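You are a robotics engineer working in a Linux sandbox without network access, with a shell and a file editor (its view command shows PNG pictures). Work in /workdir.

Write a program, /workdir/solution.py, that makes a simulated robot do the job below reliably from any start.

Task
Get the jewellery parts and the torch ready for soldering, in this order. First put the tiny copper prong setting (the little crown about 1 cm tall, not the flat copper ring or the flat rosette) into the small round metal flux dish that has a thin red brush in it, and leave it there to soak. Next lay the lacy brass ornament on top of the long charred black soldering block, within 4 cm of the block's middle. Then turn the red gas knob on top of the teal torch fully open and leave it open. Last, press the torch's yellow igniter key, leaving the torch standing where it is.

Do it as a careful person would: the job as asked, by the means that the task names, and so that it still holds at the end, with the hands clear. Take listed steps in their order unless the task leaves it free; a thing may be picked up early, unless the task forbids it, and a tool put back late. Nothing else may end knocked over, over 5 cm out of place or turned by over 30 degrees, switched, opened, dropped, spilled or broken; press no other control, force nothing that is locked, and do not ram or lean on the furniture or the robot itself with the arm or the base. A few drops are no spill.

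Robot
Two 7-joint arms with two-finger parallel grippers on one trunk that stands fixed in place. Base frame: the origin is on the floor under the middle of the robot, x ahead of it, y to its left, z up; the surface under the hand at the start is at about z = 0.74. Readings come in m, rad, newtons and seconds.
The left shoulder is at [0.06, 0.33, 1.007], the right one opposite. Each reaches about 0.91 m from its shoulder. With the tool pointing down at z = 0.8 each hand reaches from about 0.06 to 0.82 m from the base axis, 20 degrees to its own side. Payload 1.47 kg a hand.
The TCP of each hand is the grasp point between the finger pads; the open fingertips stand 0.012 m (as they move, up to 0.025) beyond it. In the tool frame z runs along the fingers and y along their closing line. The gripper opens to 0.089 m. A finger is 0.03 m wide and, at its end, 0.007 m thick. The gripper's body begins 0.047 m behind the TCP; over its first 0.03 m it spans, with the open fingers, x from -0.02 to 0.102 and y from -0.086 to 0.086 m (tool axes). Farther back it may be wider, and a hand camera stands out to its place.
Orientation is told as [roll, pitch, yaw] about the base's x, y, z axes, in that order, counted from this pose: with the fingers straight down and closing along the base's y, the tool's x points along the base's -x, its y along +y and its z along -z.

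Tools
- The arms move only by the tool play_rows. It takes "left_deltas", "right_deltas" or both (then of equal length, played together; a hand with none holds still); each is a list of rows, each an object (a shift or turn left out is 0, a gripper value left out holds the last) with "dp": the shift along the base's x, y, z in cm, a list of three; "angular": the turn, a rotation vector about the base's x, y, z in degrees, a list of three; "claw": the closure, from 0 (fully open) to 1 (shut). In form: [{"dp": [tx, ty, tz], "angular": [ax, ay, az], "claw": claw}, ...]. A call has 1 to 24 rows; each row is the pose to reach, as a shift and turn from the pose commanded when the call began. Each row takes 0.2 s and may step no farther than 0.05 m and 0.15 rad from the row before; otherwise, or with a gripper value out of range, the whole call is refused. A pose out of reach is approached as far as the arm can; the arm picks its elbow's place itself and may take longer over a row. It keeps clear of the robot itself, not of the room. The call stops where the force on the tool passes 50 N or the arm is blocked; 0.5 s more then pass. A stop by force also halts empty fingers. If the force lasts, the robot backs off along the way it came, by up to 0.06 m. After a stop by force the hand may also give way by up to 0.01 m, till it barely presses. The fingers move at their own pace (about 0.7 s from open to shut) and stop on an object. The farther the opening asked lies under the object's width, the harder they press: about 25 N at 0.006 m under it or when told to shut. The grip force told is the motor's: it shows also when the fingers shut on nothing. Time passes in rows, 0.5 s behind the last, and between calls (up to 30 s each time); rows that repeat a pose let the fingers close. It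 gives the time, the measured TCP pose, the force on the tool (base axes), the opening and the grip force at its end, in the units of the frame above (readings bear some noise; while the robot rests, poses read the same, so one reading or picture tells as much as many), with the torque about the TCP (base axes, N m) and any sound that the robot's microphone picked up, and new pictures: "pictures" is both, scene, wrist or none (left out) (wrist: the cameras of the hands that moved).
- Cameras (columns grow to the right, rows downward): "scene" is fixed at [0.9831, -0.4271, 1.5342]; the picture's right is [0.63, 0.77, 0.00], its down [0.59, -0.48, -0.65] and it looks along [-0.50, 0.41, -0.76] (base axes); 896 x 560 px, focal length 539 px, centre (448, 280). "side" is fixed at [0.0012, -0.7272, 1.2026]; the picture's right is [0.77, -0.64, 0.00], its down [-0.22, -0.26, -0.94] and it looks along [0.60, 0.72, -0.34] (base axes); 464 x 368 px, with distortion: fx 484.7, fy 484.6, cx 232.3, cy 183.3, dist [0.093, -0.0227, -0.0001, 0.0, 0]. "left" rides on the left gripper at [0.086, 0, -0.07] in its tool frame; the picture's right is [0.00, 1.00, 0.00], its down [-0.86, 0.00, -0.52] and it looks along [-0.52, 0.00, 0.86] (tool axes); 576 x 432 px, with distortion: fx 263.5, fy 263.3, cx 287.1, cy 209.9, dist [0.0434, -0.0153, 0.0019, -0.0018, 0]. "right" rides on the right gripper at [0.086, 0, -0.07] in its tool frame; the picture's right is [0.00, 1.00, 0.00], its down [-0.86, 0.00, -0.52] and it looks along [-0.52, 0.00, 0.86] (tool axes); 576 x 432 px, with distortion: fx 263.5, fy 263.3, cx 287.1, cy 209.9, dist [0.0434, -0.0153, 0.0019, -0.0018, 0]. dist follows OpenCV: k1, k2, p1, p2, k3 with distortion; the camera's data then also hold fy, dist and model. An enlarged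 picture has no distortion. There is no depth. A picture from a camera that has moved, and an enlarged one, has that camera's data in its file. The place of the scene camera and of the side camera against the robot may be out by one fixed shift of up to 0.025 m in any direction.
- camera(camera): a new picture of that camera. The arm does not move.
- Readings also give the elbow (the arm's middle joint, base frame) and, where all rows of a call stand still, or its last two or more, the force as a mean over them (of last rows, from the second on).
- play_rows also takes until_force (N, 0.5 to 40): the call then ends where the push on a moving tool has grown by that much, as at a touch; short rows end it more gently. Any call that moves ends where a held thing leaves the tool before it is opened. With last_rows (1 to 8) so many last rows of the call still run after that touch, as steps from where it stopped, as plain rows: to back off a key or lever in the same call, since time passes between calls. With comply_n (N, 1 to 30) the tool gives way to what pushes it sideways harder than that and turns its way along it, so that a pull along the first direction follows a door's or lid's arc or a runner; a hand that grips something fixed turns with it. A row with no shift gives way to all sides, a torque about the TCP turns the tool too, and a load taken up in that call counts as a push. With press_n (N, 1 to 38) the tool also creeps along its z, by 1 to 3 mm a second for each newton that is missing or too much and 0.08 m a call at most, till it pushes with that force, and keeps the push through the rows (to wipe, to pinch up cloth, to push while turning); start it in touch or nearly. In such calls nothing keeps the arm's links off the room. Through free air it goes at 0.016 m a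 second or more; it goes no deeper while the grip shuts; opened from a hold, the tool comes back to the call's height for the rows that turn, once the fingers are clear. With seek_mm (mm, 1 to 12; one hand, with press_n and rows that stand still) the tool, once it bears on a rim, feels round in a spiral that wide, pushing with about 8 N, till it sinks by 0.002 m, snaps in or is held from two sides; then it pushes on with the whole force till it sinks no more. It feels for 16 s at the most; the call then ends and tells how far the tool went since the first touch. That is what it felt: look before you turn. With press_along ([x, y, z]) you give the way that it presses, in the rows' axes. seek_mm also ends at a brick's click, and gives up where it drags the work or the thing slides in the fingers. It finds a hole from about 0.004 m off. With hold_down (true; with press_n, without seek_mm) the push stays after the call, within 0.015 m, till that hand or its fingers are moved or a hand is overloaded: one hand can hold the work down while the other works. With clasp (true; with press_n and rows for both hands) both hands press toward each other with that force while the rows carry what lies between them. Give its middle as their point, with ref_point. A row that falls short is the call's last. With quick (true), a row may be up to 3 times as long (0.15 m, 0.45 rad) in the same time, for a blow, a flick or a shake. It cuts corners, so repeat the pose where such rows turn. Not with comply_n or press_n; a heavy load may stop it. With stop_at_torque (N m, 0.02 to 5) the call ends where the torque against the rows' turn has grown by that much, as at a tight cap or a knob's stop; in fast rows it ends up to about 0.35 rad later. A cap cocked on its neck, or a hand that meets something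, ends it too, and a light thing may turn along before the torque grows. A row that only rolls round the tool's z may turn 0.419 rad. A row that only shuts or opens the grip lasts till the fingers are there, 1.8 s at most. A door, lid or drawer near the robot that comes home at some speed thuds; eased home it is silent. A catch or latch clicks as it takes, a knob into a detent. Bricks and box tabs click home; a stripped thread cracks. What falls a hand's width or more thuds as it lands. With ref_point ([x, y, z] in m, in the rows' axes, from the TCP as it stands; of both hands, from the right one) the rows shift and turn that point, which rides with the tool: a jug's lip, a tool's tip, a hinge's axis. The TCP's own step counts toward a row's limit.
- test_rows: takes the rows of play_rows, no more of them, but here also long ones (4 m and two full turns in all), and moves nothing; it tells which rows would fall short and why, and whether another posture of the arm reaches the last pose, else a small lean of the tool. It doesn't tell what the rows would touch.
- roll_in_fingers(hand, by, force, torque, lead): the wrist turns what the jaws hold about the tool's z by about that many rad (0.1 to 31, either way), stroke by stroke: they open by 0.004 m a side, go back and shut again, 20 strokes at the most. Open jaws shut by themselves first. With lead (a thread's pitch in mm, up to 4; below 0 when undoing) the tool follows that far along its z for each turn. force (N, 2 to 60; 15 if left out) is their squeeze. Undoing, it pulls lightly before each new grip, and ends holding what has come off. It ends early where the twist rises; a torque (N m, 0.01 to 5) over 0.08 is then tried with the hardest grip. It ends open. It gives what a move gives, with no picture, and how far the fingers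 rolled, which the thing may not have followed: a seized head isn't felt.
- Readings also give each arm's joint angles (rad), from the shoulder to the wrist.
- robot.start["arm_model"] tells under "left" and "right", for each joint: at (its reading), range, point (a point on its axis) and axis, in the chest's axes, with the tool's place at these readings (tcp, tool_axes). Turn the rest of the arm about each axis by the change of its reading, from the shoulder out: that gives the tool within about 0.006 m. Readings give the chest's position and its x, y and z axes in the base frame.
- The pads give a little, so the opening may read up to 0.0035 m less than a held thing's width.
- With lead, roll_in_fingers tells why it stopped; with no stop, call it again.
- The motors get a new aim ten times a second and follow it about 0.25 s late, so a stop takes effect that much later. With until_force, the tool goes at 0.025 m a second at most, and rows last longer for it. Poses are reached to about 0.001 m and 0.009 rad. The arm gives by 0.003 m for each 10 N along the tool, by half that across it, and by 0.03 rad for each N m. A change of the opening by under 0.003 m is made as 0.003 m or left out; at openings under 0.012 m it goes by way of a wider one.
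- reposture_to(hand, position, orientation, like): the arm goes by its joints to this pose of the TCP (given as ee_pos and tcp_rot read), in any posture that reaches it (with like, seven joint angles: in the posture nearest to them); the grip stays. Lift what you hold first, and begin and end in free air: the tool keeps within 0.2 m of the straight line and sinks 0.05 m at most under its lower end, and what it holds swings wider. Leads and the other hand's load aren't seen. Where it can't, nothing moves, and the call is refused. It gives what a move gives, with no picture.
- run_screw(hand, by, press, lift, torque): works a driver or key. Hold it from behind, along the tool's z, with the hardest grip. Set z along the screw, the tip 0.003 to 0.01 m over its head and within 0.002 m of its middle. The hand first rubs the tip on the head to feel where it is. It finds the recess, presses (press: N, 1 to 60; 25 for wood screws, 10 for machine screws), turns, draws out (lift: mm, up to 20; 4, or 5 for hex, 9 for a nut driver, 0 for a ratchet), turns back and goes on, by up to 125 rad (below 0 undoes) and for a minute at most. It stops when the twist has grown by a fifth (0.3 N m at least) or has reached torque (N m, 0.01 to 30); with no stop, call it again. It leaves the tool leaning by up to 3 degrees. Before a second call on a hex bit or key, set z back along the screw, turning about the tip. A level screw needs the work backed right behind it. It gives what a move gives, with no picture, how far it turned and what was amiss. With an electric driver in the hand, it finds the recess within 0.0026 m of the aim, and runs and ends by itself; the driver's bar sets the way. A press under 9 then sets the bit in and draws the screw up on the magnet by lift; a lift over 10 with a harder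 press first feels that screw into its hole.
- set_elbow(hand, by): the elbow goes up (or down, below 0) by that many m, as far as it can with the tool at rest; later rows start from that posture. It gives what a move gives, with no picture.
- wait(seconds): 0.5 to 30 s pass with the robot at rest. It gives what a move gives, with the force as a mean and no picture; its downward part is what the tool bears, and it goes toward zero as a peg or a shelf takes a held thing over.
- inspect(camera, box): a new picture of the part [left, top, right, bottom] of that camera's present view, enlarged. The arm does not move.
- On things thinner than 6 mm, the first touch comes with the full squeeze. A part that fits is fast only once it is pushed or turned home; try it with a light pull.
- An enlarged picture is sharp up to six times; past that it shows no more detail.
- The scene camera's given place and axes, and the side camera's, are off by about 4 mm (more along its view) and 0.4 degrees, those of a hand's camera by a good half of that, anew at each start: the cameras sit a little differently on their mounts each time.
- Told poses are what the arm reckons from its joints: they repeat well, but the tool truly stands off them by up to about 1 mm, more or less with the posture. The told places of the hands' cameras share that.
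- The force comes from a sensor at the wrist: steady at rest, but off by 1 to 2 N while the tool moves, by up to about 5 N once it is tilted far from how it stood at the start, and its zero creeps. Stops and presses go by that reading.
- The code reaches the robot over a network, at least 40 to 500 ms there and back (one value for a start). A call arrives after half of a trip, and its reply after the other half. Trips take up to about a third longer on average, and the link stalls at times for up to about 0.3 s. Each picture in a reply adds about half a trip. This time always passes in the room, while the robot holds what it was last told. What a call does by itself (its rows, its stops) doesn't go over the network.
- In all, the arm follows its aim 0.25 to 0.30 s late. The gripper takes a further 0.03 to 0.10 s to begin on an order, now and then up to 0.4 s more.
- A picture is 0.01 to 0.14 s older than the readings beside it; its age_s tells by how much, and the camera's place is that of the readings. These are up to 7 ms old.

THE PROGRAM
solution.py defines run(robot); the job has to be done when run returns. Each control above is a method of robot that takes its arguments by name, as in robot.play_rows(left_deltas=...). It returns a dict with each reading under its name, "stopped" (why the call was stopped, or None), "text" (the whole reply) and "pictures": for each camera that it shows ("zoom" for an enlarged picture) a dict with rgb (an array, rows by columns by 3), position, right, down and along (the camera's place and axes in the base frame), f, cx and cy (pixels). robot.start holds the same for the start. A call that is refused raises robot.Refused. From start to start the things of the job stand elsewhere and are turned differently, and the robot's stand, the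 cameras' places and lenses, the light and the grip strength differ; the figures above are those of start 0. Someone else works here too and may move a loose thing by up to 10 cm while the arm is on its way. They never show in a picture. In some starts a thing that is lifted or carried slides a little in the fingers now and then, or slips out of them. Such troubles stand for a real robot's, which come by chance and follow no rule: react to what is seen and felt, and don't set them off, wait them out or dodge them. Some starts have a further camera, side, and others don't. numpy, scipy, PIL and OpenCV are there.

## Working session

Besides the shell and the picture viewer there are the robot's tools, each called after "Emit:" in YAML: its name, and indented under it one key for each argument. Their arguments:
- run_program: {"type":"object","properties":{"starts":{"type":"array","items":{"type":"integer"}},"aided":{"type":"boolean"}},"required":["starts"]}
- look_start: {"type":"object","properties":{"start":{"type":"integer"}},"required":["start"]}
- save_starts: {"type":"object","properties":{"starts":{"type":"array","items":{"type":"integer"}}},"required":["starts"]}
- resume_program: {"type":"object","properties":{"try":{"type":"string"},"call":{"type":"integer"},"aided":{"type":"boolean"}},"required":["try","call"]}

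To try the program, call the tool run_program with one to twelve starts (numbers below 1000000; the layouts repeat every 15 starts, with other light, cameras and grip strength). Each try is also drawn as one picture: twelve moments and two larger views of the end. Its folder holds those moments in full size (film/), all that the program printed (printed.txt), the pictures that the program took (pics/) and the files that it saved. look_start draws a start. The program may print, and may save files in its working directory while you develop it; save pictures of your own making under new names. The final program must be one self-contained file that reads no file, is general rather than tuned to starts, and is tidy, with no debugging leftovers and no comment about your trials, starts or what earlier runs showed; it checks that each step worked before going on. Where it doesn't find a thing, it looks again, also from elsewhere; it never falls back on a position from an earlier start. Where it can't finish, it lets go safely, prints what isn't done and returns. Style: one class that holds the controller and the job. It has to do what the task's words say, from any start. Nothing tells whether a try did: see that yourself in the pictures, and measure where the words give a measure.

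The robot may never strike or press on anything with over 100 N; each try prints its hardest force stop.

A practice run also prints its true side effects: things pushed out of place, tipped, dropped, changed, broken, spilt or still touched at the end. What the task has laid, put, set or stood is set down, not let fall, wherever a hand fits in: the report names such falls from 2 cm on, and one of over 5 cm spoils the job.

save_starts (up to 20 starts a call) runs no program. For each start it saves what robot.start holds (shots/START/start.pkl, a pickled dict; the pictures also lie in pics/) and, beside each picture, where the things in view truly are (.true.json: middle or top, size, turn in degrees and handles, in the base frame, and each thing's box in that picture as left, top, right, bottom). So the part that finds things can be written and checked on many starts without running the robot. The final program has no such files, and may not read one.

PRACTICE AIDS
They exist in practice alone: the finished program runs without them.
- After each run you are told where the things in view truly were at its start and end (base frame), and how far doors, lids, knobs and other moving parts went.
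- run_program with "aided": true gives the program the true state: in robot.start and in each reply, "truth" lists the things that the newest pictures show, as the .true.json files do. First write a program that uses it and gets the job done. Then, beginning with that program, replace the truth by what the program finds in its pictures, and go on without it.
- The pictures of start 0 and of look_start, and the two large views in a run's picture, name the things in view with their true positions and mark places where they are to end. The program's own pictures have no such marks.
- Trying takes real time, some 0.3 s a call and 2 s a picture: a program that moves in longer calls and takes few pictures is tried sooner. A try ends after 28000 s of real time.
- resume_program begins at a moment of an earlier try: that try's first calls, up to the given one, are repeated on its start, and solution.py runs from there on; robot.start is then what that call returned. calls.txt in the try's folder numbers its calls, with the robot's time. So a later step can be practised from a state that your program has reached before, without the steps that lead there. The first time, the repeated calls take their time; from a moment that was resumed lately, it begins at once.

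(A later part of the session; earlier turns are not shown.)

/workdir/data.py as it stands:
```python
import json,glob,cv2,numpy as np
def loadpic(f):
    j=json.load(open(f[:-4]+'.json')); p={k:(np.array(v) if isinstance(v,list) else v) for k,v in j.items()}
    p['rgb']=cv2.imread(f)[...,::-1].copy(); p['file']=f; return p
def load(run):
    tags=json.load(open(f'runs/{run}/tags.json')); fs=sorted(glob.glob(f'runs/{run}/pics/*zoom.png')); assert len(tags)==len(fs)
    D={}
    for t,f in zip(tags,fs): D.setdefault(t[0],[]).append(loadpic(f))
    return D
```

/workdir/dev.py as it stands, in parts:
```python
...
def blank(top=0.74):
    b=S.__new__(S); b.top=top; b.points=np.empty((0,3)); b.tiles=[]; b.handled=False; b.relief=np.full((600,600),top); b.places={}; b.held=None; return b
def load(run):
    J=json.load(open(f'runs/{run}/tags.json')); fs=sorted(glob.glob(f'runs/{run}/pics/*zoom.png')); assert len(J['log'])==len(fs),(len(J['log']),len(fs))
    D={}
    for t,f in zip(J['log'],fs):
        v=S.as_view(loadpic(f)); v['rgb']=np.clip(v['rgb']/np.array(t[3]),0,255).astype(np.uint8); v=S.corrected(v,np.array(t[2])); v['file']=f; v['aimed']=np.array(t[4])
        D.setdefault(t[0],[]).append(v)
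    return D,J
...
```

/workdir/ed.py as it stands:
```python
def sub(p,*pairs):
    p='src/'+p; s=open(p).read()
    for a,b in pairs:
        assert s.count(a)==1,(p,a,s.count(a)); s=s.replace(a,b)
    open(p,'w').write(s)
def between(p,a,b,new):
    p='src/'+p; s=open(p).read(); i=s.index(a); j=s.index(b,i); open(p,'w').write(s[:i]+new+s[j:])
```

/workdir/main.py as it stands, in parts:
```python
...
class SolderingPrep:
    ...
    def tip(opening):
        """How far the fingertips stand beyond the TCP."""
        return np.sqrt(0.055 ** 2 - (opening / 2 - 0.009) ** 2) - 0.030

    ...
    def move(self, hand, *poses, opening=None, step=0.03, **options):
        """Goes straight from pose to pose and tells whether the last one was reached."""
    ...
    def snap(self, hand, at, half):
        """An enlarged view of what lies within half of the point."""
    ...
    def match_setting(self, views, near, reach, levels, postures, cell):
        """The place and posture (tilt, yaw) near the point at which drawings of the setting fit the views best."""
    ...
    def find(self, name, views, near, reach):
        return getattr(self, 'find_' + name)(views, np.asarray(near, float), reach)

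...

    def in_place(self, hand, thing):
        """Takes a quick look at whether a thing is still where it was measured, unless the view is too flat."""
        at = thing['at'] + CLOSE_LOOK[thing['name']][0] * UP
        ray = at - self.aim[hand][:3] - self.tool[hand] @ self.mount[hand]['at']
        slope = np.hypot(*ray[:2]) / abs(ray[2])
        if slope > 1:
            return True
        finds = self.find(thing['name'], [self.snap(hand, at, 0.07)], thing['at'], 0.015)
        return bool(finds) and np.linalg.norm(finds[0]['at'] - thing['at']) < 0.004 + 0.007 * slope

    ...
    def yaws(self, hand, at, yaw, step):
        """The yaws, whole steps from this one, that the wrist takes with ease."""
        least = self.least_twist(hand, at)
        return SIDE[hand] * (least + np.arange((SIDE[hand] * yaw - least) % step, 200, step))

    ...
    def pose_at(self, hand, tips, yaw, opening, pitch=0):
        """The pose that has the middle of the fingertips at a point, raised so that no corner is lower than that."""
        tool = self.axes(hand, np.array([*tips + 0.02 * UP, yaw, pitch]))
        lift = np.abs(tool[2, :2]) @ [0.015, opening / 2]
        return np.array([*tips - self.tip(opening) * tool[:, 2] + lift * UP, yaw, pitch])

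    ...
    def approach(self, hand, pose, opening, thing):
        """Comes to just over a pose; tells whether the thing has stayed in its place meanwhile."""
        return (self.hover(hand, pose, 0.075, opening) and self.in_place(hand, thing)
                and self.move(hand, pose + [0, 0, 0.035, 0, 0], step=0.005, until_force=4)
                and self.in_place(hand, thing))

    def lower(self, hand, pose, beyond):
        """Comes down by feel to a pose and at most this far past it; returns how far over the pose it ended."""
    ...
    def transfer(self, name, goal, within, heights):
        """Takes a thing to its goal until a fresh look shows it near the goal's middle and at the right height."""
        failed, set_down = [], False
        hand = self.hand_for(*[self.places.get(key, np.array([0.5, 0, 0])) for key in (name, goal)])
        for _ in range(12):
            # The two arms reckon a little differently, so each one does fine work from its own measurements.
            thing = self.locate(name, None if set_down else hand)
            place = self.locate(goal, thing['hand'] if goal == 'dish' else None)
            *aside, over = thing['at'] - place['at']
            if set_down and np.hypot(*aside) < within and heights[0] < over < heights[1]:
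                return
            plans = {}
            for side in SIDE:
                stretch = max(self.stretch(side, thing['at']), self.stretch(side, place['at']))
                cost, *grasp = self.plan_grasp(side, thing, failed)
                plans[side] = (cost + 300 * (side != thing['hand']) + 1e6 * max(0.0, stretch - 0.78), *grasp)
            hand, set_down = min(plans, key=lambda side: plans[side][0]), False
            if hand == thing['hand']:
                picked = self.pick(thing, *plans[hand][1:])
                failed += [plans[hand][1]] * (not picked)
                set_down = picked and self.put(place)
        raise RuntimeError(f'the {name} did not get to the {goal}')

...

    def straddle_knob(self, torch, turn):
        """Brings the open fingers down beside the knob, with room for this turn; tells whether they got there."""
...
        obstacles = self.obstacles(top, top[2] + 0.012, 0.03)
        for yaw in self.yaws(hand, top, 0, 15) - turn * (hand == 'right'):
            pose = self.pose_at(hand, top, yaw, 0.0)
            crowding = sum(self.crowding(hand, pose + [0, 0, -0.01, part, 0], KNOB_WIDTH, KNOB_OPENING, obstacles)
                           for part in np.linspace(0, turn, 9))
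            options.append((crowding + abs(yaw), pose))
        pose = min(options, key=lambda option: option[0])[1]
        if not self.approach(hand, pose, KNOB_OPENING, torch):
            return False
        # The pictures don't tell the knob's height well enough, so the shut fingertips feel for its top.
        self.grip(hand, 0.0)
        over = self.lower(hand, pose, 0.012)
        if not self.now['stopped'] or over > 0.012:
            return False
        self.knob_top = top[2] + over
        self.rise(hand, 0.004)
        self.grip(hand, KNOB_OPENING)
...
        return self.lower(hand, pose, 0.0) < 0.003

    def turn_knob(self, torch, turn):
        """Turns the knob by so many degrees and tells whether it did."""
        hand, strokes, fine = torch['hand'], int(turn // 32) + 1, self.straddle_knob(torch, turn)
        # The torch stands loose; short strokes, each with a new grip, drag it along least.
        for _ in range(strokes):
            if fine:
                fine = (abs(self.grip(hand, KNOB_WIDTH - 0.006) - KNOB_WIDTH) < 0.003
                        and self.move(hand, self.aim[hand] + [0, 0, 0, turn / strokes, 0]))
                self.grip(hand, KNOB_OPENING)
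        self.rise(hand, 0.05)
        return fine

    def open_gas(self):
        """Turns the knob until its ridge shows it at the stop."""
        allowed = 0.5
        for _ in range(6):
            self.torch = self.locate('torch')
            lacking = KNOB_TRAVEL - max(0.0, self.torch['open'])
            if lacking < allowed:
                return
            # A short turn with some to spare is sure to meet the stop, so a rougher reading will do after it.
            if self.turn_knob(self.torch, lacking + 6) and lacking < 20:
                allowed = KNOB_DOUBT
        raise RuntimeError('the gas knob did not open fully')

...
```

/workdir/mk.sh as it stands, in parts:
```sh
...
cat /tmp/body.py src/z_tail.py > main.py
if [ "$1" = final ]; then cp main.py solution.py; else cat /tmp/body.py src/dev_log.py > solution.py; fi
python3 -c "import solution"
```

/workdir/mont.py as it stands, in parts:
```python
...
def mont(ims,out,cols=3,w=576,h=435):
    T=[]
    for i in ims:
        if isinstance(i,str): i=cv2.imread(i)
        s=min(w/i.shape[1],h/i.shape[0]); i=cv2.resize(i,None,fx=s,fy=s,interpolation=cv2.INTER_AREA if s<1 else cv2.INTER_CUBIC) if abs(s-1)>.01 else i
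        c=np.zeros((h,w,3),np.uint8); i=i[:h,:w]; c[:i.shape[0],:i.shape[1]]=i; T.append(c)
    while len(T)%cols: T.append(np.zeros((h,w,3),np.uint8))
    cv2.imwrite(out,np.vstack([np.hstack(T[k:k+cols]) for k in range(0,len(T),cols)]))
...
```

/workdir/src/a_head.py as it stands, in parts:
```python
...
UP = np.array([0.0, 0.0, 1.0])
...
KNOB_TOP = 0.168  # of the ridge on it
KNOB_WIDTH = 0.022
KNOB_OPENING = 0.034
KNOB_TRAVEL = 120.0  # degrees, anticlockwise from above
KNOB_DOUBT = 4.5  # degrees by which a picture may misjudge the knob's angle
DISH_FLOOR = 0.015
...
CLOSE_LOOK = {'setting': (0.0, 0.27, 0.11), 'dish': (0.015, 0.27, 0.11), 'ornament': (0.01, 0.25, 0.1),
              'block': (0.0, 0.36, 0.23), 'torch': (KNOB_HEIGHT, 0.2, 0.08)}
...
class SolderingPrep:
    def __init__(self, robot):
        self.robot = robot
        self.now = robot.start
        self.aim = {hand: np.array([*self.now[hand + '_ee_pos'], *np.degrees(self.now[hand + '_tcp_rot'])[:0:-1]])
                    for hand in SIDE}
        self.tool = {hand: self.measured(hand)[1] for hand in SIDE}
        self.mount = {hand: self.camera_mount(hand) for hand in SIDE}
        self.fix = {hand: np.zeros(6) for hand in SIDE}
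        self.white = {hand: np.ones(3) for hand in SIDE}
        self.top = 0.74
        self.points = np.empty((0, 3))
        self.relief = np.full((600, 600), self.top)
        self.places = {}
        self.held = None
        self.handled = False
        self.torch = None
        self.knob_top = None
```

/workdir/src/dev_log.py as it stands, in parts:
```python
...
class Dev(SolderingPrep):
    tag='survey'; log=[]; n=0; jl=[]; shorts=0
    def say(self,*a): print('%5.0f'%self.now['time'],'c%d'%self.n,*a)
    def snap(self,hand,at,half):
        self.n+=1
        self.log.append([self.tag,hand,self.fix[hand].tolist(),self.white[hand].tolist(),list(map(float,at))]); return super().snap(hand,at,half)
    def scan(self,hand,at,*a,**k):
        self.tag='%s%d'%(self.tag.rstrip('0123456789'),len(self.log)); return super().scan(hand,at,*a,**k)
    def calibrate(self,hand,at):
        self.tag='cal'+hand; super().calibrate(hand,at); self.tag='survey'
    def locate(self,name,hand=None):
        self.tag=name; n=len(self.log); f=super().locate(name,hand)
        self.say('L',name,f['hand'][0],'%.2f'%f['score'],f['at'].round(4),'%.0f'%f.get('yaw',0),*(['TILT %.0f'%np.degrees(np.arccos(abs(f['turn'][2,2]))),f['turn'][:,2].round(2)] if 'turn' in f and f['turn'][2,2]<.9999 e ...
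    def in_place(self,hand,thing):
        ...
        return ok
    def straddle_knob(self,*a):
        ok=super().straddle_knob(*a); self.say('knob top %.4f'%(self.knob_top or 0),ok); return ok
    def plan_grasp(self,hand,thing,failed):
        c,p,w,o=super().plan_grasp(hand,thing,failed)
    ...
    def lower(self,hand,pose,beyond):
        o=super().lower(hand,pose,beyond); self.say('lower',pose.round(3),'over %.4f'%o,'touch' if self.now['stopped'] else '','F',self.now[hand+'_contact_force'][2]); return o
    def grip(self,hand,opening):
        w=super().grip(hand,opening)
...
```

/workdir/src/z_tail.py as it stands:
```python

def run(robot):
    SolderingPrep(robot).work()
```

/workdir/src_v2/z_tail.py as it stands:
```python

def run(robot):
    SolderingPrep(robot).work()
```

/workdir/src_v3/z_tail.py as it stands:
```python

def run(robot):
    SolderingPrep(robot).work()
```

Emit:
run_program:
  starts: [57,58,59,61,63,64]

```text
start 57: the program ran to its end; ended at 387 s after 267 calls; force stops 0; side effects: none; picture: runs/024_start57/film.png
truly, at the start (base frame, m): copper prong setting middle [0.311, -0.191, 0.744], turned -140.0 degrees; flux dish middle [0.34, 0.064, 0.755], turned -90.0 degrees; brass filigree ornament middle [0.703, -0.26, 0.749], turned -98.0 degrees; charred soldering block middle [0.436, 0.218, 0.761], turned -90.0 degrees; torch gas knob middle [0.57, 0.04, 0.901], turned to 0.0 degrees (shut 0.0, open 120.0); torch igniter key middle [0.543, 0.04, 0.871], slid to -0.0 (shut 0.0, open 0.005); chain nose pliers middle [0.362, -0.116, 0.745], turned -90.0 degrees; chain nose pliers handle middle [0.334, -0.117, 0.745], turned to 0.0 degrees (shut 0.0, open 35.0); bent copper strip middle [0.396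, -0.149, 0.74], turned -90.0 degrees; round wooden block middle [0.403, 0.025, 0.781], turned -90.0 degrees; steel binding wire middle [0.391, -0.06, 0.74], turned -90.0 degrees; brass square middle [0.416, -0.194, 0.74], turned -90.0 degrees; bright copper wire middle [0.412, -0.214, 0.742], turned -90.0 degrees; bright copper wire middle [0.441, -0.189, 0.741], turned -90.0 degrees; clay crucible middle [0.455, -0.232, 0.754], turned -98.0 degrees; thick copper wire middle [0.422, -0.219, 0.741], turned -90.0 degrees
truly, at the end (base frame, m): copper prong setting middle [0.333, 0.059, 0.759], turned -120.0 degrees; flux dish middle [0.339, 0.062, 0.755], turned -90.0 degrees; brass filigree ornament middle [0.438, 0.224, 0.782], turned -83.0 degrees; charred soldering block middle [0.436, 0.218, 0.761], turned -90.0 degrees; torch gas knob middle [0.571, 0.042, 0.901], turned to 119.1 degrees (shut 0.0, open 120.0); torch igniter key middle [0.544, 0.039, 0.871], slid to -0.0 (shut 0.0, open 0.005); phone middle [0.433, -0.481, 0.794], turned -132.0 degrees; small plastic disc middle [0.36, -0.409, 0.742], turned -90.0 degrees; phone stand middle [0.41, -0.458, 0.77], turned -132.0 degrees; brass shanked ball burr middle [0.379, -0.337, 0.742], turned -90.0 degrees; rusty chasing punch middle [0.394, -0.292, 0.746], turned -90.0 degrees; balled tissue middle [0.479, -0.4, 0.749]; fine copper wire middle [0.399, -0.292, 0.74], turned -90.0 degrees; red wire coil middle [0.46, -0.341, 0.759], turned -90.0 degrees; fine copper wire middle [0.401, -0.289, 0.74], turned -90.0 degrees; brass sheet middle [0.448, -0.344, 0.74], turned -90.0 degrees
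truly, parts that move: torch gas knob turns from 0 (shut) to 120 (open) degrees: 0 at the start, 0 to 119.2 on the way, 119.1 at the end; torch igniter key slides from 0 (shut) to 5 (open) mm: -0 at the start, -0 to 5 on the way, -0 at the end; chain nose pliers handle turns from 0 (shut) to 35 (open) degrees: 0 at the start, 0 to 0 on the way, 0 at the end; soldering tweezers leaf turns from 0 (shut) to 2 (open) degrees: -0 at the start, -0 to -0 on the way, -0 at the end; blue lined tool drawer slides from 0 (shut) to 330 (open) mm: 0 at the start, 0 to 0 on the way, 0 at the end
  111 c68 L setting r 0.60 [ 0.3111 -0.191   0.7417] 40
  121 c76 L dish r 0.98 [0.339  0.0645 0.7417] 0
  121 c76 plan r 59 [-50.   0.] w0.011+11
  127 c80 NOT THERE setting hoversetting35
  153 c105 L setting r 0.80 [ 0.3788 -0.187   0.7417] 42 pics 36-48
  162 c113 L dish r 0.98 [0.3395 0.0645 0.7417] 0
  162 c113 plan r 40 [-48.   0.] w0.011+11
  173 c119 lower [  0.381  -0.189   0.769 -48.      0.   ] over -0.0039 touch F 0.4
  175 c121 grip 0.003 -> 0.0112
  185 c126 lower [  0.336   0.058   0.783 -30.      0.   ] over 0.0028 touch F 0.7
  204 c139 L setting l 0.74 [0.3328 0.0585 0.7517] 60
  210 c147 L dish l 0.98 [0.338  0.0615 0.7357] 0
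  226 c157 L ornament r 0.94 [ 0.705  -0.252   0.7397] -102
  240 c167 L block l 0.67 [0.4396 0.2248 0.7686] 100
  240 c167 plan r 914 [-49. -15.] w0.049+11
  258 c175 lower [  0.705  -0.252   0.776 -49.151 -15.   ] over 0.0000  F 0.0
  260 c176 grip 0.003 -> 0.0492
  273 c181 lower [  0.439   0.231   0.805 -30.    -15.   ] over 0.0049 touch F 0.7
  291 c194 L ornament l 0.98 [0.4371 0.2312 0.7677] -86
  299 c202 L block l 0.68 [0.4403 0.2206 0.7681] -81
  306 c210 L torch l 0.93 [0.569  0.0395 0.7397] 180 open=1
  317 c217 lower [0.569 0.039 0.932 0.    0.   ] over 0.0006 touch F 0.8
  322 c220 lower [0.569 0.039 0.922 0.    0.   ] over 0.0000  F -0.1
  322 c220 knob top 0.9083 True
  351 c241 L torch l 0.95 [0.5685 0.0405 0.7377] -175 open=121
  365 c247 ['heard: click'] w 0.0479
  379 c258 L torch l 0.93 [0.57   0.041  0.7397] -174 open=120

start 58: the program ran to its end; ended at 395 s after 254 calls; force stops 0; side effects: none; picture: runs/024_start58/film.png
truly, at the start (base frame, m): copper prong setting middle [0.425, -0.073, 0.744], turned -158.0 degrees; flux dish middle [0.289, 0.064, 0.755], turned -90.0 degrees; brass filigree ornament middle [0.653, -0.26, 0.749], turned -98.0 degrees; charred soldering block middle [0.386, 0.218, 0.761], turned -90.0 degrees; torch gas knob middle [0.52, 0.04, 0.901], turned to 0.0 degrees (shut 0.0, open 120.0); torch igniter key middle [0.493, 0.04, 0.871], slid to -0.0 (shut 0.0, open 0.005); flux brush middle [0.287, 0.086, 0.768], turned -91.0 degrees; round wooden block middle [0.353, 0.025, 0.781], turned -90.0 degrees; butane torch middle [0.535, 0.04, 0.818], turned -90.0 degrees; clay crucible middle [0.405, -0.232, 0.754], turned -98.0 degrees; sooted clay tile middle [0.339, 0.224, 0.744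], turned -90.0 degrees; chain nose pliers middle [0.312, -0.116, 0.745], turned -90.0 degrees; bent copper strip middle [0.347, -0.149, 0.74], turned -90.0 degrees; bright copper wire middle [0.391, -0.189, 0.741], turned -90.0 degrees; brass square middle [0.366, -0.194, 0.74], turned -90.0 degrees; bright copper wire middle [0.362, -0.214, 0.742], turned -90.0 degrees
truly, at the end (base frame, m): copper prong setting middle [0.284, 0.059, 0.759], turned 150.0 degrees; flux dish middle [0.29, 0.065, 0.755], turned -90.0 degrees; brass filigree ornament middle [0.386, 0.222, 0.782], turned -77.0 degrees; charred soldering block middle [0.386, 0.218, 0.761], turned -90.0 degrees; torch gas knob middle [0.516, 0.042, 0.901], turned to 120.0 degrees (shut 0.0, open 120.0); torch igniter key middle [0.49, 0.035, 0.871], slid to -0.0 (shut 0.0, open 0.005); phone middle [0.383, -0.481, 0.794], turned -132.0 degrees; phone stand middle [0.36, -0.458, 0.77], turned -132.0 degrees; small plastic disc middle [0.31, -0.409, 0.742], turned -90.0 degrees; brass shanked ball burr middle [0.329, -0.337, 0.742], turned -90.0 degrees; balled tissue middle [0.429, -0.4, 0.749]; red wire coil middle [0.41, -0.341, 0.759], turned -90.0 degrees; brass sheet middle [0.398, -0.344, 0.74], turned -90.0 degrees; rusty chasing punch middle [0.344, -0.292, 0.746], turned -90.0 degrees; brass sheet middle [0.431, -0.332, 0.74], turned -90.0 degrees; clay crucible middle [0.405, -0.232, 0.754], turned -98.0 degrees
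truly, parts that move: torch gas knob turns from 0 (shut) to 120 (open) degrees: 0 at the start, 0 to 120 on the way, 120 at the end; torch igniter key slides from 0 (shut) to 5 (open) mm: -0 at the start, -0 to 5 on the way, -0 at the end; chain nose pliers handle turns from 0 (shut) to 35 (open) degrees: 0 at the start, 0 to 0 on the way, 0 at the end; soldering tweezers leaf turns from 0 (shut) to 2 (open) degrees: -0 at the start, -0 to -0 on the way, -0 at the end; blue lined tool drawer slides from 0 (shut) to 330 (open) mm: 0 at the start, 0 to 0 on the way, 0 at the end
  118 c68 L setting r 0.77 [ 0.4273 -0.072   0.7392] 22
  126 c76 L dish r 0.98 [0.292  0.0655 0.7372] 0
  126 c76 plan r 69 [-68.   0.] w0.011+11
  140 c82 lower [  0.425  -0.066   0.767 -68.      0.   ] over -0.0019 touch F 0.4
  142 c84 grip 0.003 -> 0.0111
  153 c89 lower [   0.288    0.065    0.782 -120.       0.   ] over 0.0027 touch F 0.0
  172 c102 L setting l 0.76 [0.2827 0.0594 0.7552] 60
  180 c110 L dish l 0.98 [0.288  0.0645 0.7372] 0
  194 c120 L ornament r 0.92 [ 0.6575 -0.252   0.7352] -101
  210 c130 L block l 0.81 [0.3871 0.2196 0.7728] 100
  210 c130 plan r 924 [-63.   0.] w0.049+7
  227 c138 lower [  0.662  -0.26    0.768 -63.163   0.   ] over 0.0042 touch F 0.6
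  229 c140 grip 0.003 -> 0.0492
  244 c145 lower [  0.393   0.219   0.812 -45.      0.   ] over -0.0044 touch F 0.1
  263 c158 L ornament l 0.98 [0.3832 0.2287 0.7692] -80
  272 c166 L block l 0.80 [0.3877 0.2204 0.7726] -80
  278 c174 L torch l 0.93 [0.518  0.0395 0.7392] 180 open=1
  290 c181 lower [0.518 0.039 0.932 0.    0.   ] over 0.0002 touch F 0.7
  295 c184 lower [0.518 0.039 0.921 0.    0.   ] over -0.0001  F 0.3
  295 c184 knob top 0.9074 True
  327 c205 L torch l 0.97 [0.514  0.0415 0.7392] -171 open=116
  338 c212 lower [0.514 0.041 0.932 0.    0.   ] over 0.0001 touch F 0.3
  343 c215 lower [0.514 0.041 0.921 0.    0.   ] over -0.0001  F 0.1
  343 c215 knob top 0.9073 True
  356 c227 L torch l 0.97 [0.514  0.042  0.7392] -166 open=120
  372 c233 ['heard: click'] w 0.0477
  387 c244 L torch l 0.92 [0.514  0.0415 0.7392] -166 open=120

start 59: the program ran to its end; ended at 497 s after 292 calls; force stops 0; side effects: none; picture: runs/024_start59/film.png
truly, at the start (base frame, m): copper prong setting middle [0.362, -0.252, 0.744], turned 16.0 degrees; flux dish middle [0.389, 0.014, 0.755], turned -90.0 degrees; brass filigree ornament middle [0.753, -0.31, 0.749], turned -98.0 degrees; charred soldering block middle [0.486, 0.168, 0.761], turned -90.0 degrees; torch gas knob middle [0.62, -0.01, 0.901], turned to 0.0 degrees (shut 0.0, open 120.0); torch igniter key middle [0.593, -0.01, 0.871], slid to -0.0 (shut 0.0, open 0.005); flux brush middle [0.387, 0.036, 0.768], turned -91.0 degrees; sooted clay tile middle [0.439, 0.174, 0.744], turned -90.0 degrees; round wooden block middle [0.453, -0.025, 0.781], turned -90.0 degrees; broken black tile middle [0.537, 0.198, 0.744], turned -90.0 degrees; butane torch middle [0.635,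 -0.01, 0.818], turned -90.0 degrees; chain nose pliers handle middle [0.384, -0.167, 0.745], turned to 0.0 degrees (shut 0.0, open 35.0); chain nose pliers middle [0.412, -0.166, 0.745], turned -90.0 degrees; bent copper strip middle [0.447, -0.199, 0.74], turned -90.0 degrees; copper halo ring middle [0.385, -0.078, 0.741], turned -90.0 degrees; steel binding wire middle [0.441, -0.11, 0.74], turned -90.0 degrees
truly, at the end (base frame, m): copper prong setting middle [0.384, 0.006, 0.759], turned -29.0 degrees; flux dish middle [0.388, 0.013, 0.755], turned -90.0 degrees; brass filigree ornament middle [0.491, 0.167, 0.782], turned -79.0 degrees; charred soldering block middle [0.486, 0.168, 0.761], turned -90.0 degrees; torch gas knob middle [0.616, -0.011, 0.901], turned to 120.0 degrees (shut 0.0, open 120.0); torch igniter key middle [0.59, -0.02, 0.871], slid to -0.0 (shut 0.0, open 0.005); phone middle [0.483, -0.531, 0.794], turned -132.0 degrees; small plastic disc middle [0.41, -0.459, 0.742], turned -90.0 degrees; brass shanked ball burr middle [0.429, -0.387, 0.742], turned -90.0 degrees; rusty chasing punch middle [0.444, -0.342, 0.746], turned -90.0 degrees; phone stand middle [0.46, -0.508, 0.77], turned -132.0 degrees; fine copper wire middle [0.449, -0.342, 0.74], turned -90.0 degrees; fine copper wire middle [0.451, -0.339, 0.74], turned -90.0 degrees; red wire coil middle [0.51, -0.391, 0.759], turned -90.0 degrees; fine copper wire middle [0.442, -0.283, 0.74], turned -90.0 degrees; brass sheet middle [0.498, -0.394, 0.74], turned -90.0 degrees
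truly, parts that move: torch gas knob turns from 0 (shut) to 120 (open) degrees: 0 at the start, 0 to 120 on the way, 120 at the end; torch igniter key slides from 0 (shut) to 5 (open) mm: -0 at the start, -0 to 5 on the way, -0 at the end; chain nose pliers handle turns from 0 (shut) to 35 (open) degrees: 0 at the start, 0 to 0 on the way, 0 at the end; soldering tweezers leaf turns from 0 (shut) to 2 (open) degrees: -0 at the start, -0 to -0 on the way, -0 at the end; blue lined tool drawer slides from 0 (shut) to 330 (open) mm: 0 at the start, 0 to 0 on the way, 0 at the end
  128 c68 L setting r 0.80 [ 0.36   -0.2527  0.7402] 16
  139 c76 L dish r 0.98 [0.3875 0.014  0.7382] 0
  139 c76 plan r 1 [-74.   0.] w0.011+11
  148 c80 NOT THERE setting hoversetting35
  180 c105 L setting r 0.78 [ 0.427  -0.2472  0.7402] 74 pics 36-48
  191 c113 L dish r 0.98 [0.3875 0.014  0.7382] 0
  191 c113 plan r 103 [-106.    0.] w0.011+11
  206 c119 lower [   0.429   -0.241    0.768 -106.       0.   ] over -0.0025 touch F 0.8
  209 c121 grip 0.003 -> 0.0112
  220 c126 lower [   0.385    0.01     0.782 -120.       0.   ] over 0.0037 touch F -0.2
  241 c139 L setting l 0.80 [0.3837 0.0055 0.7542] 60
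  250 c147 L dish l 0.98 [0.3885 0.013  0.7362] 0
  268 c157 L ornament r 0.96 [ 0.753  -0.302   0.7382] -102
  288 c167 L block l 0.84 [0.4896 0.1687 0.7741] -81
  288 c167 plan r 796 [-125.    0.] w0.049+7
  308 c175 lower [   0.758   -0.295    0.771 -124.564    0.   ] over -0.0003  F 0.5
  310 c176 grip 0.003 -> 0.0491
  326 c181 lower [   0.491    0.183    0.807 -105.       0.   ] over -0.0023 touch F 0.6
  348 c194 L ornament l 0.98 [0.4902 0.1745 0.7702] -81
  357 c202 L block l 0.83 [0.49   0.1685 0.7727] -81
  372 c212 L torch r 0.84 [ 0.617  -0.01    0.7422] -180 open=1
  389 c219 lower [   0.617   -0.01     0.935 -109.913    0.   ] over -0.0019 touch F 0.8
  394 c222 lower [   0.617   -0.01     0.922 -109.913    0.   ] over -0.0001  F 0.4
  394 c222 knob top 0.9083 True
  425 c243 L torch r 0.93 [ 0.6125 -0.0115  0.7422] -167 open=113
  438 c250 lower [ 0.612 -0.011  0.935  1.567  0.   ] over -0.0016 touch F 0.7
  443 c253 lower [ 0.612 -0.011  0.922  1.567  0.   ] over -0.0001  F 0.3
  443 c253 knob top 0.9086 True
  457 c265 L torch r 0.89 [ 0.6125 -0.0115  0.7422] -161 open=119
  473 c271 ['heard: click'] w 0.0476
  488 c282 L torch r 0.85 [ 0.613  -0.011   0.7422] -160 open=119

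start 61: the program ran to its end; ended at 444 s after 256 calls; force stops 0; side effects: none; picture: runs/024_start61/film.png
truly, at the start (base frame, m): copper prong setting middle [0.449, -0.012, 0.744], turned -108.0 degrees; flux dish middle [0.289, 0.064, 0.755], turned -90.0 degrees; brass filigree ornament middle [0.653, -0.26, 0.749], turned -98.0 degrees; charred soldering block middle [0.386, 0.218, 0.761], turned -90.0 degrees; torch gas knob middle [0.52, 0.04, 0.901], turned to 0.0 degrees (shut 0.0, open 120.0); torch igniter key middle [0.493, 0.04, 0.871], slid to -0.0 (shut 0.0, open 0.005); butane torch middle [0.535, 0.04, 0.818], turned -90.0 degrees; flux brush middle [0.287, 0.086, 0.768], turned -91.0 degrees; round wooden block middle [0.353, 0.025, 0.781], turned -90.0 degrees; lid middle [0.712, -0.057, 1.053], turned -90.0 degrees; sooted clay tile middle [0.339, 0.224, 0.744], turned -90.0 degrees; broken black tile middle [0.437, 0.248, 0.744], turned -90.0 degrees; clay crucible middle [0.405, -0.232, 0.754], turned -98.0 degrees; chain nose pliers middle [0.312, -0.116, 0.745], turned -90.0 degrees; bent copper strip middle [0.347, -0.149, 0.74], turned -90.0 degrees; bright copper wire middle [0.391, -0.189, 0.741], turned -90.0 degrees
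truly, at the end (base frame, m): copper prong setting middle [0.281, 0.059, 0.759], turned 140.0 degrees; flux dish middle [0.288, 0.064, 0.755], turned -90.0 degrees; brass filigree ornament middle [0.386, 0.221, 0.782], turned -84.0 degrees; charred soldering block middle [0.386, 0.218, 0.761], turned -90.0 degrees; torch gas knob middle [0.523, 0.037, 0.901], turned to 120.0 degrees (shut 0.0, open 120.0); torch igniter key middle [0.497, 0.031, 0.871], slid to -0.0 (shut 0.0, open 0.005); phone middle [0.383, -0.481, 0.794], turned -132.0 degrees; phone stand middle [0.36, -0.458, 0.77], turned -132.0 degrees; small plastic disc middle [0.31, -0.409, 0.742], turned -90.0 degrees; brass shanked ball burr middle [0.329, -0.337, 0.742], turned -90.0 degrees; balled tissue middle [0.429, -0.4, 0.749]; red wire coil middle [0.41, -0.341, 0.759], turned -90.0 degrees; brass sheet middle [0.398, -0.344, 0.74], turned -90.0 degrees; rusty chasing punch middle [0.344, -0.292, 0.746], turned -90.0 degrees; fine copper wire middle [0.351, -0.289, 0.74], turned -90.0 degrees; brass sheet middle [0.431, -0.332, 0.74], turned -90.0 degrees
truly, parts that move: torch gas knob turns from 0 (shut) to 120 (open) degrees: 0 at the start, 0 to 120 on the way, 120 at the end; torch igniter key slides from 0 (shut) to 5 (open) mm: -0 at the start, -0 to 5 on the way, -0 at the end; chain nose pliers handle turns from 0 (shut) to 35 (open) degrees: 0 at the start, 0 to 0 on the way, 0 at the end; soldering tweezers leaf turns from 0 (shut) to 2 (open) degrees: -0 at the start, -0 to -0 on the way, -0 at the end; blue lined tool drawer slides from 0 (shut) to 330 (open) mm: 0 at the start, 0 to 0 on the way, 0 at the end
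  131 c68 L setting r 0.77 [ 0.449  -0.0115  0.7387] 72
  142 c76 L dish r 0.98 [0.29   0.0655 0.7347] 0
  142 c76 plan r 326 [-18.   0.] w0.011+11
  158 c83 lower [  0.446  -0.011   0.766 -18.      0.   ] over -0.0003 touch F 0.4
  161 c85 grip 0.003 -> 0.0112
  176 c91 lower [   0.285    0.062    0.783 -130.       0.   ] over 0.0040 touch F 0.5
  197 c104 L setting l 0.82 [0.2814 0.058  0.7527] 50
  206 c112 L dish l 0.99 [0.2885 0.0635 0.7347] 0
  223 c122 L ornament r 0.97 [ 0.6545 -0.2515  0.7367] -101
  242 c132 L block l 0.70 [0.3868 0.2201 0.7715] -81
  242 c132 plan r 599 [-48. -15.] w0.049+11
  260 c140 lower [  0.655  -0.252   0.773 -48.116 -15.   ] over -0.0000  F 0.1
  261 c141 grip 0.003 -> 0.0487
  277 c147 lower [  0.386   0.226   0.808 -30.    -15.   ] over 0.0055 touch F -0.3
  298 c160 L ornament l 0.98 [0.3861 0.2275 0.7687] -86
  308 c168 L block l 0.71 [0.3882 0.2199 0.7715] -81
  316 c176 L torch l 0.91 [0.5205 0.039  0.7387] 179 open=1
  329 c183 lower [0.52  0.039 0.931 0.    0.   ] over 0.0017 touch F 1.2
  334 c186 lower [0.52  0.039 0.922 0.    0.   ] over -0.0003  F 0.7
  334 c186 knob top 0.9084 True
  371 c207 L torch l 0.96 [0.521  0.036  0.7387] -172 open=117
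  384 c214 lower [0.521 0.036 0.931 0.    0.   ] over 0.0017 touch F 1.4
  389 c217 lower [0.521 0.036 0.922 0.    0.   ] over -0.0001  F 0.6
  389 c217 knob top 0.9084 True
  403 c229 L torch l 0.96 [0.5215 0.035  0.7387] -168 open=121
  419 c235 ['heard: click'] w 0.0477
  435 c246 L torch l 0.92 [0.5235 0.0365 0.7387] -167 open=120

start 63: the program ran to its end; ended at 336 s after 241 calls; force stops 0; side effects: none; picture: runs/024_start63/film.png
truly, at the start (base frame, m): copper prong setting middle [0.461, 0.012, 0.744], turned -76.0 degrees; flux dish middle [0.34, 0.064, 0.755], turned -90.0 degrees; brass filigree ornament middle [0.703, -0.26, 0.749], turned -98.0 degrees; charred soldering block middle [0.436, 0.218, 0.761], turned -90.0 degrees; torch gas knob middle [0.57, 0.04, 0.901], turned to 0.0 degrees (shut 0.0, open 120.0); torch igniter key middle [0.543, 0.04, 0.871], slid to -0.0 (shut 0.0, open 0.005); flux brush middle [0.337, 0.086, 0.768], turned -91.0 degrees; round wooden block middle [0.403, 0.025, 0.781], turned -90.0 degrees; chain nose pliers middle [0.362, -0.116, 0.745], turned -90.0 degrees; chain nose pliers handle middle [0.334, -0.117, 0.745], turned to 0.0 degrees (shut 0.0, open 35.0); bent copper strip middle [0.396, -0.149, 0.74], turned -90.0 degrees; steel binding wire middle [0.391, -0.06, 0.74], turned -90.0 degrees; sooted clay tile middle [0.389, 0.224, 0.744], turned -90.0 degrees; copper halo ring middle [0.335, -0.028, 0.741], turned -90.0 degrees; brass square middle [0.416, -0.194, 0.74], turned -90.0 degrees; bright copper wire middle [0.441, -0.189, 0.741], turned -90.0 degrees
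truly, at the end (base frame, m): copper prong setting middle [0.413, -0.028, 0.744], turned 52.0 degrees; flux dish middle [0.34, 0.064, 0.755], turned -90.0 degrees; brass filigree ornament middle [0.703, -0.26, 0.749], turned -98.0 degrees; charred soldering block middle [0.436, 0.218, 0.761], turned -90.0 degrees; torch gas knob middle [0.57, 0.04, 0.901], turned to 0.0 degrees (shut 0.0, open 120.0); torch igniter key middle [0.543, 0.04, 0.871], slid to -0.0 (shut 0.0, open 0.005); phone middle [0.433, -0.481, 0.794], turned -132.0 degrees; small plastic disc middle [0.36, -0.409, 0.742], turned -90.0 degrees; phone stand middle [0.41, -0.458, 0.77], turned -132.0 degrees; brass shanked ball burr middle [0.379, -0.337, 0.742], turned -90.0 degrees; rusty chasing punch middle [0.394, -0.292, 0.746], turned -90.0 degrees; balled tissue middle [0.479, -0.4, 0.749]; fine copper wire middle [0.399, -0.292, 0.74], turned -90.0 degrees; red wire coil middle [0.46, -0.341, 0.759], turned -90.0 degrees; brass sheet middle [0.448, -0.344, 0.74], turned -90.0 degrees; brass sheet middle [0.481, -0.332, 0.74], turned -90.0 degrees
truly, parts that move: torch gas knob turns from 0 (shut) to 120 (open) degrees: 0 at the start, 0 to 0 on the way, 0 at the end; torch igniter key slides from 0 (shut) to 5 (open) mm: -0 at the start, -0 to -0 on the way, -0 at the end; chain nose pliers handle turns from 0 (shut) to 35 (open) degrees: 0 at the start, 0 to 0 on the way, 0 at the end; soldering tweezers leaf turns from 0 (shut) to 2 (open) degrees: -0 at the start, -0 to -0 on the way, -0 at the end; blue lined tool drawer slides from 0 (shut) to 330 (open) mm: 0 at the start, 0 to 0 on the way, 0 at the end
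  116 c70 L setting l 0.73 [0.462  0.0125 0.7357] 14
  123 c78 L dish l 0.87 [0.3405 0.0645 0.7357] 0
  123 c78 plan l 125 [14.  0.] w0.011+11
  129 c82 NOT THERE setting hoversetting35
  153 c107 L setting l 0.80 [ 0.5242 -0.0543  0.7357] 22 pics 36-48
  160 c115 L dish l 0.86 [0.3405 0.0645 0.7357] 0
  160 c115 plan l 15 [22.  0.] w0.011+11
  172 c121 lower [ 0.521 -0.055  0.763 22.     0.   ] over 0.0019 touch F 0.6
  174 c123 grip 0.003 -> 0.0112
  178 c125 SHORT left [  0.341   0.064   0.83  134.      0.   ] [ 0.413  0.03   0.863 64.667  0.   ] stopped in row 11 (left hand): the held thing left the tool; the commanded pose is now the measured one [ 0.8   0.12 -0.09  2.23  0.02  0.8  -1.37]
  217 c149 L setting l 0.75 [ 0.4135 -0.027   0.7357] 52 pics 54-66
  224 c157 L dish l 0.82 [0.3405 0.0645 0.7357] 0
  224 c157 plan l 1064 [ 52. -30.] w0.011+11
  239 c169 L setting l 0.78 [ 0.4133 -0.027   0.7357] 52
  246 c177 L dish l 0.89 [0.3405 0.0645 0.7357] 0
  246 c177 plan l 922 [ 52. -15.] w0.011+11
  258 c183 lower [  0.413  -0.027   0.766  52.    -15.   ] over 0.0017 touch F 0.8
  260 c185 grip 0.003 -> 0.0112
  264 c188 NOT THERE dish hoverdish81
  272 c196 L dish l 0.90 [0.3405 0.065  0.7357] 0
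  278 c198 NOT THERE dish hoverdish86
  286 c206 L dish l 0.87 [0.3405 0.0645 0.7357] 0
  291 c208 NOT THERE dish hoverdish91
  300 c216 L dish l 0.89 [0.3405 0.0645 0.7357] 0
  305 c218 NOT THERE dish hoverdish96
  313 c226 L dish l 0.90 [0.3405 0.0645 0.7357] 0
Stopped because the setting could not be set down on the dish. Not done: put the prong setting into the flux dish; lay the ornament on the soldering block; open the gas knob; press the igniter key
  323 c229 lower [  0.413  -0.027   0.77   52.    -15.   ] over 0.0036 touch F 0.0

start 64: the program ran to its end; ended at 423 s after 253 calls; force stops 0; side effects: none; picture: runs/024_start64/film.png
truly, at the start (base frame, m): copper prong setting middle [0.404, 0.005, 0.744], turned -123.0 degrees; flux dish middle [0.39, 0.064, 0.755], turned -90.0 degrees; brass filigree ornament middle [0.753, -0.26, 0.749], turned -98.0 degrees; charred soldering block middle [0.486, 0.218, 0.761], turned -90.0 degrees; torch gas knob middle [0.62, 0.04, 0.901], turned to 0.0 degrees (shut 0.0, open 120.0); torch igniter key middle [0.593, 0.04, 0.871], slid to -0.0 (shut 0.0, open 0.005); chain nose pliers middle [0.412, -0.116, 0.745], turned -90.0 degrees; bent copper strip middle [0.446, -0.149, 0.74], turned -90.0 degrees; chain nose pliers handle middle [0.384, -0.117, 0.745], turned to 0.0 degrees (shut 0.0, open 35.0); brass square middle [0.466, -0.194, 0.74], turned -90.0 degrees; clay crucible middle [0.505, -0.232, 0.754], turned -98.0 degrees; bright copper wire middle [0.462, -0.214, 0.742], turned -90.0 degrees; bright copper wire middle [0.491, -0.189, 0.741], turned -90.0 degrees; thick copper wire middle [0.472, -0.219, 0.741], turned -90.0 degrees; fine copper wire middle [0.442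, -0.233, 0.74], turned -90.0 degrees; steel binding wire middle [0.441, -0.06, 0.74], turned -90.0 degrees
truly, at the end (base frame, m): copper prong setting middle [0.385, 0.054, 0.759], turned -120.0 degrees; flux dish middle [0.389, 0.063, 0.755], turned -90.0 degrees; brass filigree ornament middle [0.493, 0.218, 0.782], turned -81.0 degrees; charred soldering block middle [0.486, 0.218, 0.761], turned -90.0 degrees; torch gas knob middle [0.626, 0.04, 0.901], turned to 120.0 degrees (shut 0.0, open 120.0); torch igniter key middle [0.6, 0.033, 0.871], slid to -0.0 (shut 0.0, open 0.005); phone middle [0.483, -0.481, 0.794], turned -132.0 degrees; small plastic disc middle [0.41, -0.409, 0.742], turned -90.0 degrees; phone stand middle [0.46, -0.458, 0.77], turned -132.0 degrees; brass shanked ball burr middle [0.429, -0.337, 0.742], turned -90.0 degrees; rusty chasing punch middle [0.444, -0.292, 0.746], turned -90.0 degrees
truly, parts that move: torch gas knob turns from 0 (shut) to 120 (open) degrees: 0 at the start, 0 to 120 on the way, 120 at the end; torch igniter key slides from 0 (shut) to 5 (open) mm: -0 at the start, -0 to 5 on the way, -0 at the end; chain nose pliers handle turns from 0 (shut) to 35 (open) degrees: 0 at the start, 0 to 0 on the way, 0 at the end; soldering tweezers leaf turns from 0 (shut) to 2 (open) degrees: -0 at the start, -0 to -0 on the way, -0 at the end; blue lined tool drawer slides from 0 (shut) to 330 (open) mm: 0 at the start, 0 to 0 on the way, 0 at the end
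  134 c70 L setting l 0.77 [0.4062 0.0055 0.7347] 56
  143 c78 L dish l 0.98 [0.3915 0.065  0.7347] 0
  143 c78 plan l 590 [ 56. -15.] w0.011+11
  156 c84 lower [  0.404   0.003   0.765  56.    -15.   ] over 0.0029 touch F 0.4
  159 c86 grip 0.003 -> 0.0113
  168 c91 lower [  0.384   0.053   0.785  60.    -15.   ] over 0.0041 touch F 0.4
  180 c102 L setting l 0.72 [0.3863 0.0542 0.7507] 60
  188 c110 L dish l 0.99 [0.3915 0.0635 0.7347] 0
  206 c120 L ornament r 0.96 [ 0.7535 -0.2525  0.7367] -102
  224 c130 L block l 0.82 [0.4921 0.218  0.769 ] -81
  224 c130 plan r 608 [-139.    0.] w0.049+11
  242 c138 lower [   0.76    -0.247    0.77  -139.341    0.   ] over 0.0002  F 0.0
  244 c139 grip 0.003 -> 0.0492
  260 c144 lower [   0.496    0.231    0.802 -120.       0.   ] over 0.0015 touch F 0.3
  282 c157 L ornament l 0.99 [0.4944 0.226  0.7667] -84
  291 c165 L block l 0.81 [0.4925 0.2191 0.7686] 99
  299 c173 L torch l 0.88 [0.622  0.0405 0.7367] 179 open=1
  311 c180 lower [0.622 0.04  0.929 0.    0.   ] over 0.0036 touch F 1.1
  316 c183 lower [0.622 0.04  0.922 0.    0.   ] over -0.0000  F 0.4
  316 c183 knob top 0.9083 True
  350 c204 L torch l 0.95 [0.6245 0.039  0.7367] -171 open=117
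  362 c211 lower [0.624 0.039 0.929 0.    0.   ] over 0.0037 touch F 0.8
  367 c214 lower [0.624 0.039 0.922 0.    0.   ] over -0.0002  F 0.5
  367 c214 knob top 0.9084 True
  380 c226 L torch l 0.95 [0.6245 0.0385 0.7367] -167 open=121
  396 c232 ['heard: click'] w 0.0481
  413 c243 L torch l 0.88 [0.628  0.0405 0.7367] -167 open=120
```

```bash
cd /workdir; cat > t8.py <<'EOF'
from dev import *
np.set_printoptions(suppress=True)
ims=[]
def chk(run,tags):
    D,J=load(run); b=blank(J['top']); b.handled=True
    for t in tags:
        v=D[t][0]; name=t[5:].rstrip('0123456789'); at=v['aimed']-main.CLOSE_LOOK[name][0]*main.UP
        old=b.best_places; b.best_places=lambda *a: old(*a[:-1],0.05)
        f=b.find(name,[v],at,0.015) if name!='setting' else [b.match_setting([v],at,.015,[at[2]],[(0,y) for y in range(0,90,6)],.0004)]; b.best_places=old
        ray=v['aimed']-v['at']; print(t,'slope %.2f'%(np.hypot(*ray[:2])/-ray[2]),[(round(float(x['score']),2),((x['at']-at)*1000).round(1)) for x in f])
        ims.append(v['rgb'][...,::-1])
chk('024_start63',['hoverdish81','hoverdish86']); chk('021_start51',['hoversetting34','hoversetting35'])
mont(ims,'v/a.png',4,460,345)
EOF
python3 t8.py; python3 - <<'EOF'
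import json
J=json.load(open('/workdir/runs/024_start63/tags.json'))
print([r[:3] for r in J['jl'] if 186<=r[0]<=188]); print([t[3] for t in J['log']][-1])
EOF
```

```text
hoverdish81 slope 0.92 [(0.22, array([-3., -6.,  0.]))]
hoverdish86 slope 0.92 [(0.25, array([-0.5, -0.5,  0. ]))]
hoversetting34 slope 0.39 [(0.74, array([0. , 0.8, 0. ]))]
hoversetting35 slope 0.61 [(0.3, array([  8.8, -10. ,   0. ]))]
[[186, 'left', [0.413, -0.027, 0.795, 52.0, -15.0]], [187, 'left', [0.332, 0.055, 0.831, 60.0, -15.0]]]
[1.0245413982352094, 0.9886809956029402, 0.9890473845085818]
```

View /workdir/v/a.png

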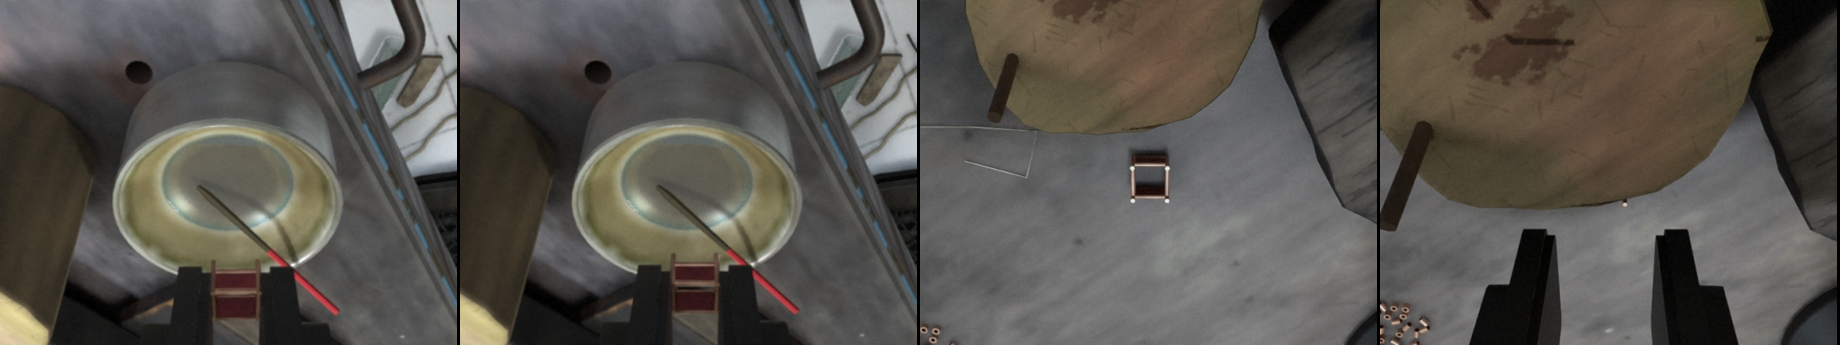

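```bash
cd /workdir; cat > /tmp/e.py <<'EOF'
from ed import *
between('e_search.py','    def in_place(','        return bool(finds)','''    def glance(self, hand, thing):
        """Where one picture from here shows a thing, if that is near where it was measured; else None."""
        view = self.snap(hand, thing['at'] + CLOSE_LOOK[thing['name']][0] * UP, 0.07)
        finds = self.find(thing['name'], [view], thing['at'], 0.015)
        return finds[0]['at'] if finds else None

    def in_place(self, hand, thing):
        """Checks that a thing has not been moved, unless the view is too flat or has misled about this place before."""
        camera = self.aim[hand][:3] + self.tool[hand] @ self.mount[hand]['at']
        ray = thing['at'] + CLOSE_LOOK[thing['name']][0] * UP - camera
        slope = np.hypot(*ray[:2]) / abs(ray[2])
        if slope > 0.85 or (self.doubted and np.hypot(*(thing['at'] - self.doubted['at'])[:2]) < 0.003):
            return True
        seen = self.glance(hand, thing)
        if seen is None or np.linalg.norm(seen - thing['at']) > 0.004 + 0.007 * slope:
            self.doubted = thing
        return self.doubted is not thing
''')
s=open('src/e_search.py').read(); i=s.index('        return bool(finds)'); open('src/e_search.py','w').write(s[:i])
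sub('a_head.py',("        self.handled = False\n","        self.handled = False\n        self.doubted = None\n"))
sub('f_job.py',("failed += [plans[hand][1]] * (not picked)","failed += [plans[hand][1]] * (not picked and self.doubted is not thing)"))
between('f_job.py','    def straddle_knob(','        # The pictures don','''    def centre_on_knob(self, torch):
        """Brings the hand to just over the knob, with room to turn it; returns the pose at its top, or None."""
        hand, top, options = torch['hand'], torch['at'] + KNOB_TOP * UP, []
        obstacles, roll = self.obstacles(top, top[2] + 0.012, 0.03), np.array([0, 0, 0, KNOB_TRAVEL + KNOB_SPARE, 0])
        for yaw in self.yaws(hand, top, 0, 15) - roll[3] * (hand == 'right'):
            pose = self.pose_at(hand, top, yaw, 0.0)
            crowding = sum(self.crowding(hand, pose + part * roll - [0, 0, 0.01, 0, 0], KNOB_WIDTH, KNOB_OPENING, obstacles)
                           for part in np.linspace(0, 1, 9))
            options.append((crowding + abs(yaw), pose))
        pose = min(options, key=lambda option: option[0])[1]
        if not self.approach(hand, pose + roll, KNOB_OPENING, torch):
            return None
        rolled = self.glance(hand, torch)
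        if not self.move(hand, self.aim[hand] - roll):
            return None
        straight = self.glance(hand, torch)
        if rolled is not None and straight is not None:
            # The camera's own error turns with the hand, so two looks from different rolls tell what it is.
            spin = np.exp(1j * np.radians(roll[3]))
            true = (complex(*rolled[:2]) - spin * complex(*straight[:2])) / (1 - spin)
            pose[:2] += np.clip([true.real, true.imag] - top[:2], -0.004, 0.004)
        return pose

    def straddle_knob(self, torch):
        """Brings the open fingers down beside the knob and tells whether they got there."""
        hand, pose = torch['hand'], self.centre_on_knob(torch)
        if pose is None:
            return False
''')
sub('f_job.py',("""        self.knob_top = top[2] + over
""","""        self.knob_top = torch['at'][2] + KNOB_TOP + over
"""),("""        pose = self.pose_at(hand, top + (over - 0.0115) * UP, pose[3], KNOB_WIDTH)
        return self.lower(hand, pose, 0.0) < 0.003""","""        return self.lower(hand, pose + [0, 0, over - 0.011, 0, 0], 0.0) < 0.003"""),
("self.straddle_knob(torch, turn)","self.straddle_knob(torch)"),("lacking + 6)","lacking + KNOB_SPARE)"))
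sub('a_head.py',("KNOB_DOUBT =","KNOB_SPARE = 6.0  # degrees turned beyond that, since the torch gives a little\nKNOB_DOUBT ="))
sub('dev_log.py',("    def straddle_knob(self,*a):\n        ok=super().straddle_knob(*a); self.say('knob top %.4f'%(self.knob_top or 0),ok); return ok\n",
"    def straddle_knob(self,t):\n        self.quiet=True; ok=super().straddle_knob(t); self.quiet=False; self.say('knob',self.aim[t['hand']][:4].round(4),ok); return ok\n"),
("o=super().lower(hand,pose,beyond); self.say(","o=super().lower(hand,pose,beyond)\n        if not self.quiet: self.say("),
("self.now[hand+'_contact_force'][2]); return o","self.now[hand+'_contact_force'][2])\n        return o"),("shorts=0","shorts=0; quiet=False"),
("self.say('L',name,","name in('dish','block') and f['score']>.6 and len(self.log)-n==4 or self.say('L',name,"))
EOF
python3 /tmp/e.py; ./mk.sh; python3 -c "
from main import *; print(SolderingPrep.tip(0),SolderingPrep.tip(.022))"
```

```text
0.024258639865002145 0.024963624334645183
```

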